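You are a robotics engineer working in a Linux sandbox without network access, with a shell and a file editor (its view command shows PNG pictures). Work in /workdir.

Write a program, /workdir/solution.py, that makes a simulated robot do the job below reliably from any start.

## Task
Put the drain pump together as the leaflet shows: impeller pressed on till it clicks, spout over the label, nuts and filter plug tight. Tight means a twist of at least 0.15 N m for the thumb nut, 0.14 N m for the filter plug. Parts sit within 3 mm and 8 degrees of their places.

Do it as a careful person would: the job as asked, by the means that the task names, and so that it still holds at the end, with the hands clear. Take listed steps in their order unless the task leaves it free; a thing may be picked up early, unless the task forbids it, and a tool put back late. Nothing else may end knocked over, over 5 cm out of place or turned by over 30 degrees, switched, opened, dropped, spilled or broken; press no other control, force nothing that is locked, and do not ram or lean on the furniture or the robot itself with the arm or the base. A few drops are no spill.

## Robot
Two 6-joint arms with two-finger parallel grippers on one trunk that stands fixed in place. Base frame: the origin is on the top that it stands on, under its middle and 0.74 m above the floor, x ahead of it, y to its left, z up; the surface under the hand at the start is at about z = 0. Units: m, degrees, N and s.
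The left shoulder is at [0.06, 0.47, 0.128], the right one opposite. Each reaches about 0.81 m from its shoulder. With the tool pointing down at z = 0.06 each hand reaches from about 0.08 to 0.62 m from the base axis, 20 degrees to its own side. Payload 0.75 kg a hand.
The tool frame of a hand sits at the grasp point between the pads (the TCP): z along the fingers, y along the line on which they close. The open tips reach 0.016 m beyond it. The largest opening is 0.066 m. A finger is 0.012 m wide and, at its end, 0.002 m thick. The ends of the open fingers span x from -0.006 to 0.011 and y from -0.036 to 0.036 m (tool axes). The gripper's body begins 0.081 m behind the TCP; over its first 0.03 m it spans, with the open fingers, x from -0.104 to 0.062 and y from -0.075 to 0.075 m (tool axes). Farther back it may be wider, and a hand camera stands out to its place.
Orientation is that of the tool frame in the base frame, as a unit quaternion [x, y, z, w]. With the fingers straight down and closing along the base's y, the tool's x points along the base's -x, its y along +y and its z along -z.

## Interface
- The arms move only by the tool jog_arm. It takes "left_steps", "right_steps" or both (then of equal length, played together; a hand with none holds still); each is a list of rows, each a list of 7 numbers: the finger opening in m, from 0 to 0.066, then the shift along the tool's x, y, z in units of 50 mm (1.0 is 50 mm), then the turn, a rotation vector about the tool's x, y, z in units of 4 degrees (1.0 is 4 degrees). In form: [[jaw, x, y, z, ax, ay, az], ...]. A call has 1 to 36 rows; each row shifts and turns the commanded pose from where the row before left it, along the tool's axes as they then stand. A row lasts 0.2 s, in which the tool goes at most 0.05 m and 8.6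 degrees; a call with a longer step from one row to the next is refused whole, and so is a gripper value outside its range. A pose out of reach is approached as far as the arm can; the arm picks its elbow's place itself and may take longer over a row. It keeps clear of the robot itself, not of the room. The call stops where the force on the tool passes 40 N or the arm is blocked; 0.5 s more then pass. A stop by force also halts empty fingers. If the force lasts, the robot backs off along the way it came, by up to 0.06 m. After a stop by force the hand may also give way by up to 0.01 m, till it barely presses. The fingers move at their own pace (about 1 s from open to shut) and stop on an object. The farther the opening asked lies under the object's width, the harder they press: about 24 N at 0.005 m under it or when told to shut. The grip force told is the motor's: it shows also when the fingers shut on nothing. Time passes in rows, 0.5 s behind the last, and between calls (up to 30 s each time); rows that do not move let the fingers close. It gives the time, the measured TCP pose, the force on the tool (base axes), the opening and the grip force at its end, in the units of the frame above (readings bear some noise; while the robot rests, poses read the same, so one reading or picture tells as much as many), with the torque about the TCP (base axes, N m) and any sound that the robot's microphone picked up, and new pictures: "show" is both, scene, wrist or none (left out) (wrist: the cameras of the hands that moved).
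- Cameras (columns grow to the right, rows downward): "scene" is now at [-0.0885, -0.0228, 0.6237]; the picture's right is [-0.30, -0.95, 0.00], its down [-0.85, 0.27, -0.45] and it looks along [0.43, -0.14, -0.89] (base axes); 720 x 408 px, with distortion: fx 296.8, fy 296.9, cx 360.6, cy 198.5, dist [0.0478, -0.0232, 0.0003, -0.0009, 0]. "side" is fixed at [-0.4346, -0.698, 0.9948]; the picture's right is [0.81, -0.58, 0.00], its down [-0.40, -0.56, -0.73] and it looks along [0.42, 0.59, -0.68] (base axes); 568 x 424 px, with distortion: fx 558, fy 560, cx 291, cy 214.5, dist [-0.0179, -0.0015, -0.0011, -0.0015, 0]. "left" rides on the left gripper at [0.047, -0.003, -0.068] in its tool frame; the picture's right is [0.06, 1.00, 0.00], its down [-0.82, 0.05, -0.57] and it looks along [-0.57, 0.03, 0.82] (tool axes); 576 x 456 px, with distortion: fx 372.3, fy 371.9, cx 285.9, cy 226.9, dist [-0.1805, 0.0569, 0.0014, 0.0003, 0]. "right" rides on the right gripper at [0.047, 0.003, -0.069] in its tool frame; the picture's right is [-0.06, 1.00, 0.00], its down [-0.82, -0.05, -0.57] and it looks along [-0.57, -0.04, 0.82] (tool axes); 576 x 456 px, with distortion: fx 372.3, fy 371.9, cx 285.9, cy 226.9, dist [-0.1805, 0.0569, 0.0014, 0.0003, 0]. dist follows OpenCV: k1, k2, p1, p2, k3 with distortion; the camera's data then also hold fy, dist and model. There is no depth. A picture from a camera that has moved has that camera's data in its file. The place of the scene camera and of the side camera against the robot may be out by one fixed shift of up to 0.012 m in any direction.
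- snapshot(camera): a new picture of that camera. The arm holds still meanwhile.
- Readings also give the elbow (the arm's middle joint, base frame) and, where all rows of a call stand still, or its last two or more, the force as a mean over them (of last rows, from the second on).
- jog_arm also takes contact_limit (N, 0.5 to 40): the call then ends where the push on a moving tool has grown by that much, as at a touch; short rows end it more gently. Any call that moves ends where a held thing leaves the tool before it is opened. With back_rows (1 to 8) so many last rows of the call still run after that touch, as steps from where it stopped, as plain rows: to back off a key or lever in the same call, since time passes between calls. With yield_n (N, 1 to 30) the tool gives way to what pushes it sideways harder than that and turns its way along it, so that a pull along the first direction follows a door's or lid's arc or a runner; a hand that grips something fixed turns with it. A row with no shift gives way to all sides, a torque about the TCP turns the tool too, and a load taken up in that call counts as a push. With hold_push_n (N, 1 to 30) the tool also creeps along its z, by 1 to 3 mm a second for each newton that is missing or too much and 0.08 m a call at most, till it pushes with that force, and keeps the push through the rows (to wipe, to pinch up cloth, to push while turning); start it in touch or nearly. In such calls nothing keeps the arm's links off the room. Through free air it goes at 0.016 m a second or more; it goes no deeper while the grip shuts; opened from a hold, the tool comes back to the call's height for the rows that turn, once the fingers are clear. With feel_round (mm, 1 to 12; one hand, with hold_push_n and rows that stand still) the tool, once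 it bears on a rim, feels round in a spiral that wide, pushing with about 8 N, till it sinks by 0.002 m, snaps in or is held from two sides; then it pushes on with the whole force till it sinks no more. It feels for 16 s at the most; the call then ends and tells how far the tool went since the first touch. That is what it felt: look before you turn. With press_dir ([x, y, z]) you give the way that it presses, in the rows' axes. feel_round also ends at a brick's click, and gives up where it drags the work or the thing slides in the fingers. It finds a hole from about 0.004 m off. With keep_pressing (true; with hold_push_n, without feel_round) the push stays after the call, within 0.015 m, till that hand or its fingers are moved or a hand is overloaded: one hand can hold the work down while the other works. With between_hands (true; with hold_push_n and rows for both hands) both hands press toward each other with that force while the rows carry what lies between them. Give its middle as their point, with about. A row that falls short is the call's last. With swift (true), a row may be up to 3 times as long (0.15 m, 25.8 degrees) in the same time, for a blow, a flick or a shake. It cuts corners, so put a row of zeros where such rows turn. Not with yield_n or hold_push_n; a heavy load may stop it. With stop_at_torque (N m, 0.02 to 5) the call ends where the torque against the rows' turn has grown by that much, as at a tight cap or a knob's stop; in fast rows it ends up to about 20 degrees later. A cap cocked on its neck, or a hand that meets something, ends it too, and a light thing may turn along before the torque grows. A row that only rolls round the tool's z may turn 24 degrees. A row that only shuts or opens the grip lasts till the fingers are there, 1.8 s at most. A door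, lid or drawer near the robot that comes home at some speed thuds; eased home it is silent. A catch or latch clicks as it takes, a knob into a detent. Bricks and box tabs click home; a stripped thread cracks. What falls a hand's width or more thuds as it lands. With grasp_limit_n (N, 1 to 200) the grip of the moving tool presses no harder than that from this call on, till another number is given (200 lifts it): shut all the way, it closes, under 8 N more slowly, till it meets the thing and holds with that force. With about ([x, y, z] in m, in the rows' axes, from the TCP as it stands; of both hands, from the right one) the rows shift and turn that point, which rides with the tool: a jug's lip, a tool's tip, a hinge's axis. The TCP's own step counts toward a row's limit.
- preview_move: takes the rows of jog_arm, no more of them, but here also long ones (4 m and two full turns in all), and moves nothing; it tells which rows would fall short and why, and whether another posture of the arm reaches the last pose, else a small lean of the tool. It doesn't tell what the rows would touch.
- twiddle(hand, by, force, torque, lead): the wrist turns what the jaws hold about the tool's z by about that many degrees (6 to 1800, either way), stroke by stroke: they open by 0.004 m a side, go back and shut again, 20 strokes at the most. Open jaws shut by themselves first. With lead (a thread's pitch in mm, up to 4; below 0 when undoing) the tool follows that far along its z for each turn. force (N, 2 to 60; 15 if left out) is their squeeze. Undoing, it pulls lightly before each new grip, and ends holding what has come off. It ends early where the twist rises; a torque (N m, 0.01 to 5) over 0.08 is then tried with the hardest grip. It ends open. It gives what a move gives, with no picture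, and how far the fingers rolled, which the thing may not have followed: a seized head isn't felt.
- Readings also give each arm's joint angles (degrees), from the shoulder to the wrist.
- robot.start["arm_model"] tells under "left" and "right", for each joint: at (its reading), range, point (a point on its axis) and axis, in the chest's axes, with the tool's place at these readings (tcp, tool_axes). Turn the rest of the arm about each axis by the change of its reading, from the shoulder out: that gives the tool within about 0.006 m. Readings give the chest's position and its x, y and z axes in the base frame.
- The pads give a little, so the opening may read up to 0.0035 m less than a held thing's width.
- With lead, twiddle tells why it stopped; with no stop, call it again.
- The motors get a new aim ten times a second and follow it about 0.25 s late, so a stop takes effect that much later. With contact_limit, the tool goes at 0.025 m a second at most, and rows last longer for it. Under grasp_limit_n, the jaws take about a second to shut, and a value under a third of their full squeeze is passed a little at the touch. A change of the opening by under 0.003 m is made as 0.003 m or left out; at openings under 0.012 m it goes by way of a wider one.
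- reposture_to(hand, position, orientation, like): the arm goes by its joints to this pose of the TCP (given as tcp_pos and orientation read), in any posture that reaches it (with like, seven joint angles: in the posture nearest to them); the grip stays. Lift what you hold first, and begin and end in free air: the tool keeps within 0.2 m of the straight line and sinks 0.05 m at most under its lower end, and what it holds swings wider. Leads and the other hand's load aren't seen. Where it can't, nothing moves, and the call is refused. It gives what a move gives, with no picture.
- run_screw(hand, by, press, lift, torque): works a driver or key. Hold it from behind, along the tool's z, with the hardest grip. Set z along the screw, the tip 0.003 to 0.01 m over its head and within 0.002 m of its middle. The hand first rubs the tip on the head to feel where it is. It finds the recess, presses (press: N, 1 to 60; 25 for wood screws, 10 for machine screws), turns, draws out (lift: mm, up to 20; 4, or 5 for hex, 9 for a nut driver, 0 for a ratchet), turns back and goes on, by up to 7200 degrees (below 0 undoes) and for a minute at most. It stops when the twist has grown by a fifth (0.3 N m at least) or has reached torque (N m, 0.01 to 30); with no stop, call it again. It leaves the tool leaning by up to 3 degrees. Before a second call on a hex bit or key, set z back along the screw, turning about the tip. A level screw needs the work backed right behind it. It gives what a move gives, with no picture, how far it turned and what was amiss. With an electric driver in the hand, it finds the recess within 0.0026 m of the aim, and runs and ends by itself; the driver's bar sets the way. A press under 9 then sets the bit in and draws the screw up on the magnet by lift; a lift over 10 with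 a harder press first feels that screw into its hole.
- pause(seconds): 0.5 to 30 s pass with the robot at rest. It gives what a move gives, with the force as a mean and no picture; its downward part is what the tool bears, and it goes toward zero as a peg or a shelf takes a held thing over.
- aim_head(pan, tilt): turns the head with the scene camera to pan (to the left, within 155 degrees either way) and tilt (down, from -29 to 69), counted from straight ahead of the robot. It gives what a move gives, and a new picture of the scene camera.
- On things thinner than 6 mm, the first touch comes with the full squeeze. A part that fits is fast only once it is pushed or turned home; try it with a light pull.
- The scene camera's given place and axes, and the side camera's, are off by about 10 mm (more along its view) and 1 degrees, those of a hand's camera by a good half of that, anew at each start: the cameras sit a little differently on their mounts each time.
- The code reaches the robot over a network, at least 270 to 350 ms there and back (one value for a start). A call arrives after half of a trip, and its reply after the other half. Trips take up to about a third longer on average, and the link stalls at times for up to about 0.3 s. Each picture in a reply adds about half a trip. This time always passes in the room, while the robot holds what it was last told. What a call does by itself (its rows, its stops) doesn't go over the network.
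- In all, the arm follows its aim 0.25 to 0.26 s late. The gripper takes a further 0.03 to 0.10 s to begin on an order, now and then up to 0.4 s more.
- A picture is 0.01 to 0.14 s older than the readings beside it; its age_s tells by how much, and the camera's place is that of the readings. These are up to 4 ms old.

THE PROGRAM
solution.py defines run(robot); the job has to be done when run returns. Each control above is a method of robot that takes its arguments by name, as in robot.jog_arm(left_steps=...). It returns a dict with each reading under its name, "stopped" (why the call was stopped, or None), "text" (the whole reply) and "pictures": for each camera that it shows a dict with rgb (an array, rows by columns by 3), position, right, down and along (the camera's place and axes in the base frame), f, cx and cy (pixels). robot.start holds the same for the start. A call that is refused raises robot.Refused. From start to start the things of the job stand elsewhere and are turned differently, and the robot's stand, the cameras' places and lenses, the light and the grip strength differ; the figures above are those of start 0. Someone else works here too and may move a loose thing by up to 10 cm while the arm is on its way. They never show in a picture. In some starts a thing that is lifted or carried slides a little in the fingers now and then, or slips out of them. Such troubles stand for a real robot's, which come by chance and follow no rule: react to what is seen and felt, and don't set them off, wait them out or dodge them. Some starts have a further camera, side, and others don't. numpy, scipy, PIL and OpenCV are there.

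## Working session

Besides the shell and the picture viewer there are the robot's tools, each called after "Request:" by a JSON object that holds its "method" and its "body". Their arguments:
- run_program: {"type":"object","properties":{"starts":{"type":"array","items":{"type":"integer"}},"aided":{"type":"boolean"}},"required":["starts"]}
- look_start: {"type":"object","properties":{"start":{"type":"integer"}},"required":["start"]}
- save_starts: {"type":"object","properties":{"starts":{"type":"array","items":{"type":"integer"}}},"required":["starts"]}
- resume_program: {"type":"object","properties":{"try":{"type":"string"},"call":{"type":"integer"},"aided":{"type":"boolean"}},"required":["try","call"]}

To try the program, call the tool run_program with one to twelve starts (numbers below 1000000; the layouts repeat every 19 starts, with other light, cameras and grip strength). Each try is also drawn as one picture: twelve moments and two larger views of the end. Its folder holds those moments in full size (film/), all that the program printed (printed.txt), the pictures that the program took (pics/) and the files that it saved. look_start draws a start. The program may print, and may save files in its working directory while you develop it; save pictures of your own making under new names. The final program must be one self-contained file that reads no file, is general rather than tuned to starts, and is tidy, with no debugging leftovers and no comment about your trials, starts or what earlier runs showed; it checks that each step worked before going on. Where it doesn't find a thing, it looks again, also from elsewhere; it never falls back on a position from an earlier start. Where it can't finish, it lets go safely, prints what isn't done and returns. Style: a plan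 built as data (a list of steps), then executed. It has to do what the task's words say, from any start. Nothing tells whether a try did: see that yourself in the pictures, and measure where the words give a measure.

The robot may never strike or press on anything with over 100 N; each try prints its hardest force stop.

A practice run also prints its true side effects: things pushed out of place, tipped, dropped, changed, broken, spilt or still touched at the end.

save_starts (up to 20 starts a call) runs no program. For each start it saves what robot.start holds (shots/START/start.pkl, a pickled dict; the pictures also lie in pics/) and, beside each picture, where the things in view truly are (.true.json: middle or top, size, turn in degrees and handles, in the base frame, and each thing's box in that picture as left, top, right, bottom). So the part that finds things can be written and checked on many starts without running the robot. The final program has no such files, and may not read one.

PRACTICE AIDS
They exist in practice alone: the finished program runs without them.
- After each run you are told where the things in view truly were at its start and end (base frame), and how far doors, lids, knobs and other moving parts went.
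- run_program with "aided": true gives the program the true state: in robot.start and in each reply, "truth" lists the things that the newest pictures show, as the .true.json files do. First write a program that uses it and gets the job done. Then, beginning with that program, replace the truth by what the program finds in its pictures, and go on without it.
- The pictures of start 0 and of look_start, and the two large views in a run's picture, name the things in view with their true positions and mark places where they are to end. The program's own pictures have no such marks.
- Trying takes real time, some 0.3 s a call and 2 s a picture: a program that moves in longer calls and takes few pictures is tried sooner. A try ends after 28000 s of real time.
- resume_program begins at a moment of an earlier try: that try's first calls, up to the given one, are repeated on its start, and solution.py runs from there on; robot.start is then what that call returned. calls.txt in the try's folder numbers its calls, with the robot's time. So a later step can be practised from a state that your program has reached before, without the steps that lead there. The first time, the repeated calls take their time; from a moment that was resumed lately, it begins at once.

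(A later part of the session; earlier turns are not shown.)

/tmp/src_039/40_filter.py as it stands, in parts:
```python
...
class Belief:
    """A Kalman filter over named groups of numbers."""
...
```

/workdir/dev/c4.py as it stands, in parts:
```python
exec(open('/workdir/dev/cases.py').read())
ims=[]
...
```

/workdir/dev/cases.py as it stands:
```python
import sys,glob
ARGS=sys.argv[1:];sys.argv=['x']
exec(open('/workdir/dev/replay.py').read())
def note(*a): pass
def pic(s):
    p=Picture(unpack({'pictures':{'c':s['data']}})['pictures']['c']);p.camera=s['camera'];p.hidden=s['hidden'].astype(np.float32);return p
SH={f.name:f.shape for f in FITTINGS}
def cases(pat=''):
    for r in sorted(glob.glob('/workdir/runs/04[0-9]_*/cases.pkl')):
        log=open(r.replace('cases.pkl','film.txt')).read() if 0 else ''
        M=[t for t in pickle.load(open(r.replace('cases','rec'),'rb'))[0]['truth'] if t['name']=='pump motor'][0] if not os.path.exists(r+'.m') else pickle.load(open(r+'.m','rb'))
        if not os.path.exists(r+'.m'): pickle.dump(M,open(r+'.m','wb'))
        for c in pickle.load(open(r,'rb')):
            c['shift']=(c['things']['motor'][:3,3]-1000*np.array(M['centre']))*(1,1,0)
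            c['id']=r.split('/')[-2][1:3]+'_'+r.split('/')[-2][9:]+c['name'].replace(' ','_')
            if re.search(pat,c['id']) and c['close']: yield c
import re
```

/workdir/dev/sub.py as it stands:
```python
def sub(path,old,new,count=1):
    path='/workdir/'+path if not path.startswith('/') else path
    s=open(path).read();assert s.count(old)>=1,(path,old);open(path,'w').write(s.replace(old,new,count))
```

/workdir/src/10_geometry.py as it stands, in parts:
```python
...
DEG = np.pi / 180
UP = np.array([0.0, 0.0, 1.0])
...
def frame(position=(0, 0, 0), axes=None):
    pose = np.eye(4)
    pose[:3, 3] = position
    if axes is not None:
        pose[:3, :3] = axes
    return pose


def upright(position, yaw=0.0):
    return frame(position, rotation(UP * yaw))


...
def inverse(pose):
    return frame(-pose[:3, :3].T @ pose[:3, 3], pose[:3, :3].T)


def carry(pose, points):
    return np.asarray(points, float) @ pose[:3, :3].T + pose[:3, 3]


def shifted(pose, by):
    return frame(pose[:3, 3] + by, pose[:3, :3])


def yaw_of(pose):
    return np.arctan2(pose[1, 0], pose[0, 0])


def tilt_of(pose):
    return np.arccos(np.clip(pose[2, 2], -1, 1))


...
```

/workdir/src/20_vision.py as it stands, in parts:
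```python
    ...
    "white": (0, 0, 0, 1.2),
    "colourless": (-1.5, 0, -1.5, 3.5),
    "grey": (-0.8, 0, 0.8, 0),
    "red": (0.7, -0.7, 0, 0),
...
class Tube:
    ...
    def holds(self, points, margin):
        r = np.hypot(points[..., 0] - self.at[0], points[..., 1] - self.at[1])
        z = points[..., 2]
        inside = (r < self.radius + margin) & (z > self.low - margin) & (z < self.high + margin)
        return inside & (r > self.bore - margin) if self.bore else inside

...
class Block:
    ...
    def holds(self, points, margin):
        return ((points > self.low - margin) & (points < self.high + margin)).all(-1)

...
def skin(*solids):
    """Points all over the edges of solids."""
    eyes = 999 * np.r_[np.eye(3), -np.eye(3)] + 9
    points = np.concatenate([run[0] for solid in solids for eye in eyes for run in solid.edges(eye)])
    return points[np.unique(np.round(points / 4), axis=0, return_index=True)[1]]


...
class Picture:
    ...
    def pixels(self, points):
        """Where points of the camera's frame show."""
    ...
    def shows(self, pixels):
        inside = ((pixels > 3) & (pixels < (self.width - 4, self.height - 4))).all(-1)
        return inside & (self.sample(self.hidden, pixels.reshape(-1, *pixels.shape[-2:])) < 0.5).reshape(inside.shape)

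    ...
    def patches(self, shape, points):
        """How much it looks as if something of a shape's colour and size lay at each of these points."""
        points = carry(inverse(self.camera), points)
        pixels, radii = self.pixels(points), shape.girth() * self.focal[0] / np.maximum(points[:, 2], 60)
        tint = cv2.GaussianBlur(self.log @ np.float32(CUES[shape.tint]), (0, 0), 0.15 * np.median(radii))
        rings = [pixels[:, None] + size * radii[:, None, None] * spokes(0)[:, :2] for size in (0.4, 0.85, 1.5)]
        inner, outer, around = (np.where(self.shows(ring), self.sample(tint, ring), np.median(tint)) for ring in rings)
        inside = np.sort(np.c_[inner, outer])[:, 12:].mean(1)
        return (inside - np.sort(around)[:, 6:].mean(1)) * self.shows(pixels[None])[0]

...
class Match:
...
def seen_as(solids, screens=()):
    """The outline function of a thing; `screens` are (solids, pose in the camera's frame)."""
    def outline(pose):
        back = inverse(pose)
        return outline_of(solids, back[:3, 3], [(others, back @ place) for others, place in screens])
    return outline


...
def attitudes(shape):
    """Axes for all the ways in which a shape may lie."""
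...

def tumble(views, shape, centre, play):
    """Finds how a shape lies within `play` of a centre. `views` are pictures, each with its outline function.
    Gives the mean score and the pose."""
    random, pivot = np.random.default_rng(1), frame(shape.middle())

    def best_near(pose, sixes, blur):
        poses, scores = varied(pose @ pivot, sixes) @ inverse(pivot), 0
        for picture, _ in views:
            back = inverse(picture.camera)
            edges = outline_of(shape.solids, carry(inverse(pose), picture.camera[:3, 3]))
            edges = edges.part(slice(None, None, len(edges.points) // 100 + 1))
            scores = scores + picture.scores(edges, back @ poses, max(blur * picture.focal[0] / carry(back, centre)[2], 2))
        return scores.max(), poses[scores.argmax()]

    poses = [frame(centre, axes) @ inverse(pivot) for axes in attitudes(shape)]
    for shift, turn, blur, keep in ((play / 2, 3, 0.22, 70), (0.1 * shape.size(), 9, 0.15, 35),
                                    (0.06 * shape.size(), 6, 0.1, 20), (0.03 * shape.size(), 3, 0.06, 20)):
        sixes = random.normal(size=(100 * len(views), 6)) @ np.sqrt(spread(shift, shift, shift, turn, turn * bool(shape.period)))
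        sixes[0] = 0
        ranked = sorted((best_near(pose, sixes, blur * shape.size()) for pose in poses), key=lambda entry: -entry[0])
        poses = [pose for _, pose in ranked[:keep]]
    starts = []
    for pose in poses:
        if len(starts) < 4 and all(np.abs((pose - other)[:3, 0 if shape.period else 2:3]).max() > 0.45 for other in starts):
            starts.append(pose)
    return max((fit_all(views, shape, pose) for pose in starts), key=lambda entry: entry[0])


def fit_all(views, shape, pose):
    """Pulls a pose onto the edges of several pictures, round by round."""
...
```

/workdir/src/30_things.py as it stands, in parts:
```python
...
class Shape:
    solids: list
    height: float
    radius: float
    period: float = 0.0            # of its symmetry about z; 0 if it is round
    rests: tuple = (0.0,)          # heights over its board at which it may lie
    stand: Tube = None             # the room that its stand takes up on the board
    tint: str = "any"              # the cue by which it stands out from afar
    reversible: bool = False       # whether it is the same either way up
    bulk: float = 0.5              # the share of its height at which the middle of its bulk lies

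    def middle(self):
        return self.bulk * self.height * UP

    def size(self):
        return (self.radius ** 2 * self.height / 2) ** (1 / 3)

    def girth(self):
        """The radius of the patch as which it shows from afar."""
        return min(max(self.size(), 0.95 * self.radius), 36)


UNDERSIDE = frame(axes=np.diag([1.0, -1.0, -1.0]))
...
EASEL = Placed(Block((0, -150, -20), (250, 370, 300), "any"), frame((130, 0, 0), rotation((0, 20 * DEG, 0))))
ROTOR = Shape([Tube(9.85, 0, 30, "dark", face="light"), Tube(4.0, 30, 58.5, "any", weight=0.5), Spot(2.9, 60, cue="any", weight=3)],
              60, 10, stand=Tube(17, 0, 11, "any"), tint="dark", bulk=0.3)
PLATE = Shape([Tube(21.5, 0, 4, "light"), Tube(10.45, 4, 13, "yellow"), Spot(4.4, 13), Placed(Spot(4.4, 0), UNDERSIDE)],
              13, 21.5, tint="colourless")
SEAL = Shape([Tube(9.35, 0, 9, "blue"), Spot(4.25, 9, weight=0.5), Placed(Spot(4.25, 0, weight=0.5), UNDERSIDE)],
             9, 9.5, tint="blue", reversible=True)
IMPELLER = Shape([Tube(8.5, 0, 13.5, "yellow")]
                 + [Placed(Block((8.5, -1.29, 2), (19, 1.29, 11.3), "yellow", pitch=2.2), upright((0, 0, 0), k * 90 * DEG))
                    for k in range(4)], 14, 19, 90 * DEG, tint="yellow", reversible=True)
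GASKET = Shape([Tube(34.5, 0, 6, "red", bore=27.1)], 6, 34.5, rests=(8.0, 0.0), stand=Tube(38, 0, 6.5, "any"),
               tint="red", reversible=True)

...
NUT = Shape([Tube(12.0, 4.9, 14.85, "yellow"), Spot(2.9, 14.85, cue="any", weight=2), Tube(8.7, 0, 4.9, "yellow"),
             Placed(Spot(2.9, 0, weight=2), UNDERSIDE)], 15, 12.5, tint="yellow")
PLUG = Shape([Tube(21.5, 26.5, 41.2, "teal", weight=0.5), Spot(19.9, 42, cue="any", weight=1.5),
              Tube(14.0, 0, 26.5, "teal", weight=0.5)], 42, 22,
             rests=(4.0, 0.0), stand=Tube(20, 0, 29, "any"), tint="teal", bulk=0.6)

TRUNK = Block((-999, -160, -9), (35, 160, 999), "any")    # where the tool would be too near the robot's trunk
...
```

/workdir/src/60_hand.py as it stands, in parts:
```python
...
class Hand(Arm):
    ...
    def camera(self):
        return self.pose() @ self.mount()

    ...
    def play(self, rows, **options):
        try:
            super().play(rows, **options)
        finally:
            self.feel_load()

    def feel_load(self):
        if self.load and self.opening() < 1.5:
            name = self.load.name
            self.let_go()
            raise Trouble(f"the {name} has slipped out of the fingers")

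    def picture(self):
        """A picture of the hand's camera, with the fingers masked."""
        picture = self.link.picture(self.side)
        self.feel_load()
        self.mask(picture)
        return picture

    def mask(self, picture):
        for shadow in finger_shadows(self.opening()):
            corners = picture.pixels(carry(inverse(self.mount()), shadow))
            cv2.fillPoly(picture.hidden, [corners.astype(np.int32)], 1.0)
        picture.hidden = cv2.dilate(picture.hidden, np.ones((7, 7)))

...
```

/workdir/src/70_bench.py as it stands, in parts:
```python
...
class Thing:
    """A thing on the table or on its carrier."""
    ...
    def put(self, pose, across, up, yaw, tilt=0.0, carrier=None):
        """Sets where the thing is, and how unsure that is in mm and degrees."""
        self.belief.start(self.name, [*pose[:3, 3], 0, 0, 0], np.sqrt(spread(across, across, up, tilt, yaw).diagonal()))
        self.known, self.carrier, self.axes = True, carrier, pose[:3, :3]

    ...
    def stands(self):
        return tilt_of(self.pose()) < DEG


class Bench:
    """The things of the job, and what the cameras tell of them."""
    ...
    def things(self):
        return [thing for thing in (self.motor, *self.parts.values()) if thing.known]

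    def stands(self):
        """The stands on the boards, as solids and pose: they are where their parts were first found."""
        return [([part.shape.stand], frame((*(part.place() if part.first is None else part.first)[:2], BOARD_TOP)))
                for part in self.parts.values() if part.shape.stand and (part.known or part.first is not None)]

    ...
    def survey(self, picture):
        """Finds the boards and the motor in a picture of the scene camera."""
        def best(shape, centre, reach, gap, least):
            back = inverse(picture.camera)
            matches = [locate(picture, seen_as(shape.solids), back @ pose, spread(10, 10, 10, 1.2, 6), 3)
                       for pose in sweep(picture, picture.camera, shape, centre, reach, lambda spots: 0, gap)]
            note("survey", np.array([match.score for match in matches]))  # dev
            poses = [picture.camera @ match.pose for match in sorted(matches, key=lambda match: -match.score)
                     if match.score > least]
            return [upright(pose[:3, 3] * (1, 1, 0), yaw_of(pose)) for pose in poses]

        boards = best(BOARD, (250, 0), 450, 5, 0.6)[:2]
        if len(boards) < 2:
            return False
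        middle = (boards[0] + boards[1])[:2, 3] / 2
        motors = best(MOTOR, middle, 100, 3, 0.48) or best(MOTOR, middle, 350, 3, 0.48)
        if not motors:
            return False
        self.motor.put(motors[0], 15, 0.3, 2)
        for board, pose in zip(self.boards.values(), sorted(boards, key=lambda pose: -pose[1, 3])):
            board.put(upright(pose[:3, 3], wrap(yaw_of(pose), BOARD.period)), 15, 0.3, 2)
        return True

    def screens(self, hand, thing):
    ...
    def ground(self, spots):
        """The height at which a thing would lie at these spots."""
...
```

View /workdir/pics/m.png

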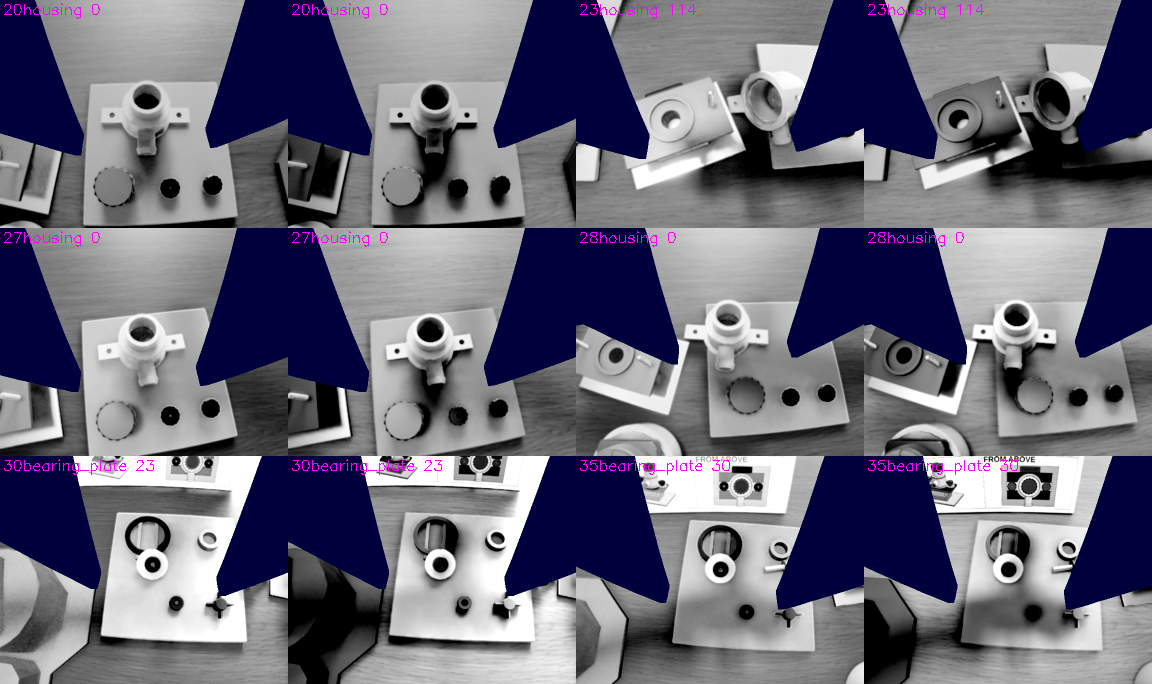

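```bash
cd /workdir && cat > /tmp/ed.py <<'EOF'
exec(open('/workdir/dev/sub.py').read())
V='/workdir/src/20_vision.py';T='/workdir/src/30_things.py';B='/workdir/src/70_bench.py';H='/workdir/src/60_hand.py'
sub(V,'''    "colourless": (-1.5, 0, -1.5, 3.5),
''','')
sub(V,"shape.girth() * self.focal[0]","shape.girth * self.focal[0]")
sub(T,'''    tint: str = "any"              # the cue by which it stands out from afar
''','''    tint: str = "any"              # the cue of the patch as which it shows from afar
    girth: float = 25.0            # and that patch's radius
''')
sub(T,'''
    def girth(self):
        """The radius of the patch as which it shows from afar."""
        return min(max(self.size(), 0.95 * self.radius), 36)
''','')
sub(T,'tint="dark", bulk','tint="dark", girth=12, bulk')
sub(T,'''13, 21.5, tint="colourless")''','''13, 21.5, tint="yellow", girth=11)''')
sub(T,'tint="blue", rev','tint="blue", girth=9, rev')
sub(T,'''90 * DEG, tint="yellow", rev''','''90 * DEG, tint="yellow", girth=13, rev''')
sub(T,'tint="red", rev','tint="red", girth=35, rev')
sub(T,''', tint="colourless")''',')')
sub(T,'''15, 12.5, tint="yellow")''','''15, 12.5, tint="yellow", girth=12)''')
sub(T,'tint="teal", bulk','tint="teal", girth=22, bulk')
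sub(H,'''        self.feel_load()
        self.mask(picture)
        return picture
''','''        self.feel_load()
        self.mask(picture)
        picture.camera = self.camera()
        return picture
''')
open(B,'a').write('''
    def outline_at(self, picture, shape, place):
        """The outline function of a shape at a place among the known things."""
        others = [(thing.shape.solids, thing.pose()) for thing in self.things()] + self.stands()
        return seen_as(shape.solids, [(solids, inverse(picture.camera) @ pose) for solids, pose in others
                                      if np.linalg.norm((pose[:3, 3] - place)[:2]) < 120])

    def vacant(self, spots, shape):
        """Which of these spots may be the middle of a part that is missing."""
        taken = TRUNK.holds(spots, 0) | EASEL.holds(carry(inverse(self.boards["left"].pose()), spots), 0)
        for thing in self.things():
            for solid in thing.shape.solids:
                taken |= solid.holds(carry(inverse(thing.pose()), spots), 9 if thing.shape is shape else 2)
        return ~taken

    def glimpses(self, picture, part, centre):
        """Places round a centre where a part may lie in any attitude, best first."""
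        shape, found = part.shape, []
        ticks = np.arange(-220, 221, shape.girth / 3)
        spots = centre + np.array([(x, y, 0) for x in ticks for y in ticks])
        spots[:, 2] = self.ground(spots) + min(shape.middle()[2], shape.radius)
        spots = spots[self.vacant(spots, shape) & picture.shows(picture.pixels(carry(inverse(picture.camera), spots))[None])[0]]
        merits = picture.patches(shape, spots) - np.linalg.norm((spots - part.last)[:, :2], axis=1) / 1500
        while len(found) < 5 and len(spots):
            spot = spots[merits.argmax()]
            score, pose = tumble([(picture, self.outline_at(picture, shape, spot))], shape, spot, 0.6 * shape.size())
            found.append((score + merits.max() / 3, carry(pose, shape.middle())))
            note("glimpse", part.name, spot, merits.max(), score)  # dev
            apart = np.linalg.norm((spots - spot)[:, :2], axis=1) > 1.6 * shape.girth
            spots, merits = spots[apart], merits[apart]
        return [place for score, place in sorted(found, key=lambda entry: -entry[0]) if score > 0.36]

    def identify(self, pictures, part, place):
        """Makes out from close pictures whether a part lies near a place, and how."""
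        shape, ticks = part.shape, np.arange(-24, 25, 2.0)
        spots = place + np.array([(x, y, z) for x in ticks for y in ticks for z in ticks])
        merits = np.mean([picture.patches(shape, spots) for picture in pictures], axis=0)
        centre = spots[(merits * self.vacant(spots, shape) - np.linalg.norm(spots - place, axis=1) / 400).argmax()]
        views = [(picture, self.outline_at(picture, shape, centre)) for picture in pictures]
        score, pose = max(tumble(views, shape, centre, 0.5 * shape.size()), fit_all(views, shape, part.pose()),
                          key=lambda entry: entry[0])
        middle = carry(pose, shape.middle())
        note("identify", part.name, place, centre, middle, "tilt", tilt_of(pose) / DEG, "score", score)  # dev
        [show(p, outline(inverse(p.camera) @ pose), inverse(p.camera) @ pose, f"tumble {score:.2f}") for p, outline in views]  # dev
        if shape.reversible and tilt_of(pose) > 90 * DEG:
            pose = pose @ shifted(UNDERSIDE, shape.height * UP)
        if tilt_of(pose) < max(2.5 / shape.radius, 4 * DEG):
            part.put(upright(middle - shape.middle(), yaw_of(pose)), 2, 1.5, 3 if shape.period else 0.1)
        else:
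            part.put(pose, 2, 2, 3, tilt=3)
        part.known = score > 0.38 and self.vacant(middle[None], shape)[0]
        return part.known
''')
EOF
python3 /tmp/ed.py
cat > dev/c3.py <<'EOF'
exec(open('/workdir/dev/cases.py').read())
def show(*a): pass
LOG=[]
def note(*a): LOG.append(a)
for c in list(cases(ARGS[0]))[int(ARGS[1])::2]:
    t=c['truth'];sh=SH[c['name']];tc=1000*np.array(t['centre'])+c['shift']
    if c['id'][3:]=='21housing' or c['id'][3:] in('38right_nut','30right_nut'): continue
    b=Bench(None,Belief());b.parts={n:Thing(b.belief,n,s) for n,s in SH.items()}
    for th in [b.motor,*b.boards.values(),*b.parts.values()]:
        if th.name in c['things']: th.put(c['things'][th.name],1,1,1)
        th.first=c['firsts'].get(th.name)
    part=b.parts[c['name']];part.last=c['last'];out=[];t0=time.time();best=None
    for s in c['wide'][:1]:
        p=pic(s);centre=p.camera[:3,3]+270*p.camera[:3,2];LOG.clear()
        g=b.glimpses(p,part,centre)
        out.append(' '.join('%.2f/%.2f%s'%(l[3],l[4],'*' if np.linalg.norm((l[2]-tc)[:2])<10+sh.girth else '') for l in LOG))
        ok=[k for k,x in enumerate(g) if np.linalg.norm((x-tc)[:2])<10+sh.girth];out.append(f'rank {ok[:1]} of {len(g)}')
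        if ok: best=g[ok[0]]
    if best is not None:
        part.put(upright(best-sh.middle()),3,3,3);part.known=False;LOG.clear();r=b.identify([pic(s) for s in c['close']],part,best);l=LOG[0]
        out.append('%s tilt %.0f score %.2f moved %.0f'%(r,l[6],l[8],np.linalg.norm(l[4]-best)))
    print(c['id'][3:12].ljust(9),str(t['tilt']).rjust(3),' | '.join(out),'%.0fs'%(time.time()-t0),flush=True)
EOF
(python3 dev/c3.py 'bear|rot|seal|nut|plug' 0 > /tmp/a 2>&1 & python3 dev/c3.py 'bear|rot|seal|nut|plug' 1 > /tmp/b 2>&1; wait; cat /tmp/a /tmp/b | sort -k1.3,1.6)
```

```text
21bearing  37 0.79/0.84* 0.25/0.52 0.21/0.25 0.18/0.35 0.15/0.32 | rank [0] of 4 | False tilt 37 score 0.81 moved 4 14s
23bearing  29 0.70/0.88* 0.16/0.37 0.15/0.41 0.15/0.24 0.10/0.46 | rank [0] of 4 | False tilt 29 score 0.81 moved 1 11s
25bearing  19 0.71/0.82* 0.19/0.39 0.18/0.44 0.14/0.27 0.10/0.37 | rank [0] of 4 | False tilt 19 score 0.82 moved 2 14s
30bearing  23 0.66/0.86* 0.26/0.25 0.23/0.37 0.19/0.38 0.16/0.48 | rank [0] of 4 | False tilt 24 score 0.81 moved 8 15s
35bearing  30 0.67/0.89* 0.32/0.24 0.20/0.35 0.14/0.31 0.11/0.35 | rank [0] of 3 | False tilt 30 score 0.83 moved 1 14s
37bearing   0 0.57/0.69* 0.14/0.51 0.14/0.47 0.13/0.47 0.11/0.23 | rank [0] of 4 | False tilt 1 score 0.83 moved 12 13s
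20filter_  89 0.36/0.63* 0.12/0.52 0.06/0.34 0.05/0.28 0.03/0.46 | rank [0] of 3 | False tilt 89 score 0.57 moved 4 18s
21filter_   0 0.18/0.72* 0.11/0.47 0.07/0.25 0.05/0.48 0.02/0.52 | rank [0] of 4 | False tilt 0 score 0.61 moved 3 12s
27filter_ 180 0.73/0.59* 0.12/0.44 0.10/0.41 0.05/0.35 0.05/0.29 | rank [0] of 4 | False tilt 175 score 0.44 moved 3 16s
28filter_  79 0.46/0.64* 0.06/0.51 0.05/0.30 0.04/0.31 0.01/0.34 | rank [0] of 2 | False tilt 77 score 0.54 moved 1 13s
35filter_  96 0.48/0.73* 0.06/0.34 0.05/0.40 0.05/0.23 0.05/0.51 | rank [0] of 3 | False tilt 96 score 0.55 moved 1 17s
38filter_  86 0.63/0.62* 0.16/0.53 0.09/0.28 0.09/0.32 0.06/0.51 | rank [0] of 3 | False tilt 85 score 0.69 moved 1 17s
21left_nu   0 0.58/0.59 0.57/0.73* 0.12/0.51 0.06/0.39 0.06/0.35 | rank [0] of 5 | False tilt 2 score 0.62 moved 5 10s
23left_nu  90 0.68/0.65 0.66/0.61* 0.03/0.54 -0.00/0.55 -0.00/0.36 | rank [1] of 4 | False tilt 89 score 0.54 moved 1 11s
27left_nu   0 0.31/0.62* 0.22/0.43 0.06/0.64* 0.06/0.53 0.03/0.34 | rank [0] of 4 | False tilt 5 score 0.65 moved 8 14s
28left_nu 180 0.79/0.72* 0.63/0.64 0.05/0.65 0.05/0.58 0.03/0.51 | rank [0] of 5 | False tilt 177 score 0.63 moved 1 13s
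30left_nu   0 0.58/0.76* 0.11/0.40 0.10/0.59 0.07/0.34 0.06/0.42 | rank [0] of 5 | False tilt 1 score 0.65 moved 2 13s
35left_nu   0 0.66/0.79* 0.06/0.44 0.04/0.56 0.04/0.56 0.04/0.33 | rank [0] of 4 | False tilt 1 score 0.70 moved 1 13s
37left_nu  90 0.75/0.80* 0.04/0.56 0.02/0.57 0.01/0.38 0.00/0.40 | rank [0] of 5 | False tilt 92 score 0.66 moved 3 16s
21right_n 180 0.84/0.63* 0.08/0.37 0.06/0.28 0.05/0.31 0.02/0.51 | rank [0] of 3 | False tilt 178 score 0.57 moved 1 12s
27right_n   0 0.78/0.79* 0.07/0.57 0.07/0.46 0.02/0.43 0.01/0.47 | rank [0] of 5 | False tilt 7 score 0.70 moved 4 13s
28right_n   0 0.66/0.59* 0.10/0.41 0.03/0.54 0.03/0.55 0.01/0.29 | rank [0] of 4 | False tilt 6 score 0.69 moved 6 14s
35right_n   0 0.35/0.79* 0.04/0.41 0.00/0.55 0.00/0.40 -0.00/0.42 | rank [0] of 5 | False tilt 0 score 0.73 moved 3 13s
37right_n 180 0.80/0.74* 0.04/0.59 0.04/0.53 0.02/0.41 0.01/0.55 | rank [0] of 5 | False tilt 177 score 0.62 moved 2 13s
20rotor     0 1.34/0.42 0.70/0.78* 0.59/0.38 0.49/0.55 0.42/0.46 | rank [0] of 5 | False tilt 1 score 0.70 moved 10 16s
21rotor    90 1.41/0.61 0.72/0.59* 0.66/0.47 0.55/0.56 0.51/0.46 | rank [1] of 5 | False tilt 89 score 0.62 moved 6 16s
23rotor    89 0.69/0.60* 0.67/0.44 0.49/0.52 0.41/0.38 0.39/0.51 | rank [0] of 5 | False tilt 93 score 0.40 moved 3 12s
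25rotor    81 0.83/0.53 0.71/0.60* 0.65/0.37 0.54/0.55 0.46/0.39 | rank [0] of 5 | False tilt 29 score 0.35 moved 17 16s
27rotor     0 1.34/0.55* 1.21/0.60 1.13/0.76* 0.80/0.64 0.65/0.48 | rank [0] of 5 | False tilt 1 score 0.53 moved 9 16s
28rotor     0 1.00/0.85* 0.90/0.61 0.79/0.54 0.72/0.56 0.69/0.45 | rank [0] of 5 | False tilt 178 score 0.78 moved 1 15s
30rotor   109 1.48/0.58 0.82/0.52 0.71/0.46 0.62/0.45 0.59/0.38 | rank [] of 5 8s
35rotor    90 0.98/0.57 0.66/0.42 0.66/0.51 0.41/0.56 0.39/0.42 | rank [1] of 5 | False tilt 88 score 0.46 moved 11 17s
37rotor     0 1.01/0.86* 0.80/0.47 0.73/0.58 0.59/0.57 0.39/0.43 | rank [0] of 5 | False tilt 178 score 0.68 moved 6 16s
38rotor    89 0.74/0.76* 0.59/0.45 0.49/0.41 0.45/0.52 0.43/0.50 | rank [0] of 5 | False tilt 90 score 0.53 moved 2 18s
21seal      0 0.32/0.80* 0.27/0.61 0.20/0.47 0.17/0.59 0.16/0.42 | rank [0] of 5 | False tilt 3 score 0.69 moved 3 8s
35seal      0 0.34/0.87* 0.12/0.59 0.12/0.57 0.11/0.55 0.10/0.54 | rank [0] of 5 | False tilt 2 score 0.87 moved 1 9s
```

```bash
cd /workdir && cat > /tmp/ed.py <<'EOF'
exec(open('/workdir/dev/sub.py').read())
V='/workdir/src/20_vision.py';T='/workdir/src/30_things.py';B='/workdir/src/70_bench.py';H='/workdir/src/60_hand.py'
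sub(V,'''def tumble(views, shape, centre, play):
    """Finds how a shape lies within `play` of a centre. `views` are pictures, each with its outline function.
    Gives the mean score and the pose."""''','''def tumble(views, shape, centre, play, floor):
    """Finds how a shape lies over a floor, within `play` of a centre. `views` are pictures, each with its
    outline function. Gives the mean score and the pose."""''')
sub(V,'''    poses = [frame(centre, axes) @ inverse(pivot) for axes in attitudes(shape)]
''','''    poses = [frame(centre, axes) @ inverse(pivot) for axes in attitudes(shape)]
    poses = [pose for pose in poses if carry(pose, skin(*shape.solids))[:, 2].min() > min(floor, centre[2] - shape.size()) - 2 * play]
''')
sub(B,'''            score, pose = tumble([(picture, self.outline_at(picture, shape, spot))], shape, spot, 0.6 * shape.size())
''','''            views = [(picture, self.outline_at(picture, shape, spot))]
            score, pose = tumble(views, shape, spot, 0.6 * shape.size(), self.ground(spot))
''')
sub(B,"if score > 0.36]","if score > 0.55][:2]")
sub(B,'''        score, pose = max(tumble(views, shape, centre, 0.5 * shape.size()), fit_all(views, shape, part.pose()),
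                          key=lambda entry: entry[0])''','''        score, pose = max(tumble(views, shape, centre, 0.5 * shape.size(), self.ground(centre)),
                          fit_all(views, shape, part.pose()), key=lambda entry: entry[0])''')
sub(B,'''        if shape.reversible and tilt''','''        if score < 0.38 or not self.vacant(middle[None], shape)[0]:
            return False
        if shape.reversible and tilt''')
sub(B,'''        part.known = score > 0.38 and self.vacant(middle[None], shape)[0]
        return part.known
''','''        return True
''')
sub('/workdir/dev/c3.py',"moved %.0f'%(r,l[6],l[8],np.linalg.norm(l[4]-best))","off %s'%(r,l[6],l[8],(carry(part.pose(),sh.height/2*UP)-tc).round())")
EOF
python3 /tmp/ed.py
(timeout 570 python3 dev/c3.py 'rot|(23|25|30|28)hous' 0 > /tmp/a 2>&1 & timeout 570 python3 dev/c3.py 'rot|(23|25|30|28)hous' 1 > /tmp/b 2>&1; wait; cat /tmp/a /tmp/b | sort -k1.3,1.6)
```

```text
23housing 114 -0.00/0.25 -0.03/0.27 -0.03/0.28 -0.03/0.24 -0.03/0.26 | rank [] of 0 82s
25housing  30 -0.00/0.28* -0.03/0.32 -0.03/0.26 -0.03/0.34 -0.03/0.64* | rank [0] of 1 | True tilt 30 score 0.74 off [ 9. -1. -0.] 145s
28housing   0 -0.00/0.76* -0.03/0.76 -0.03/0.70 -0.03/0.70 -0.03/0.70 | rank [0] of 2 | True tilt 0 score 0.70 off [ 9. -3.  0.] 144s
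30housing  27 -0.00/0.25* -0.03/0.41* -0.03/0.36 -0.03/0.25* -0.03/0.24 | rank [] of 0 80s
20rotor     0 1.34/0.42 0.70/0.69* 0.59/0.38 0.49/0.55 0.42/0.46 | rank [0] of 2 | True tilt 1 score 0.71 off [-5.  2. -3.] 16s
21rotor    90 1.41/0.47 0.72/0.61* 0.66/0.51 0.55/0.56 0.51/0.46 | rank [1] of 2 | True tilt 91 score 0.67 off [-2. -0. -2.] 15s
23rotor    89 0.69/0.70* 0.67/0.42 0.49/0.52 0.41/0.38 0.39/0.51 | rank [0] of 2 | True tilt 88 score 0.43 off [ 2. -1. -3.] 16s
25rotor    81 0.83/0.53 0.71/0.60* 0.65/0.37 0.54/0.58 0.46/0.41 | rank [0] of 2 | False tilt 29 score 0.35 off [ -1. -11.   7.] 16s
27rotor     0 1.34/0.65* 1.21/0.51 1.13/0.73* 0.80/0.64 0.65/0.48 | rank [0] of 2 | True tilt 1 score 0.53 off [-0.  2. -1.] 16s
28rotor     0 1.00/0.81* 0.90/0.73 0.79/0.54 0.72/0.41 0.69/0.45 | rank [0] of 2 | True tilt 2 score 0.70 off [-1. -0. -3.] 16s
30rotor   109 1.48/0.52 0.82/0.52 0.71/0.47 0.62/0.45 0.59/0.38 | rank [] of 2 8s
35rotor    90 0.98/0.57 0.66/0.42 0.66/0.53 0.41/0.56 0.39/0.42 | rank [] of 2 8s
37rotor     0 1.01/0.79* 0.80/0.54 0.73/0.42 0.59/0.57 0.39/0.43 | rank [0] of 2 | True tilt 0 score 0.63 off [-0. -0. -2.] 16s
38rotor    89 0.74/0.76* 0.59/0.45 0.49/0.41 0.45/0.53 0.43/0.49 | rank [0] of 2 | True tilt 90 score 0.53 off [ 3. -1. -4.] 15s
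```

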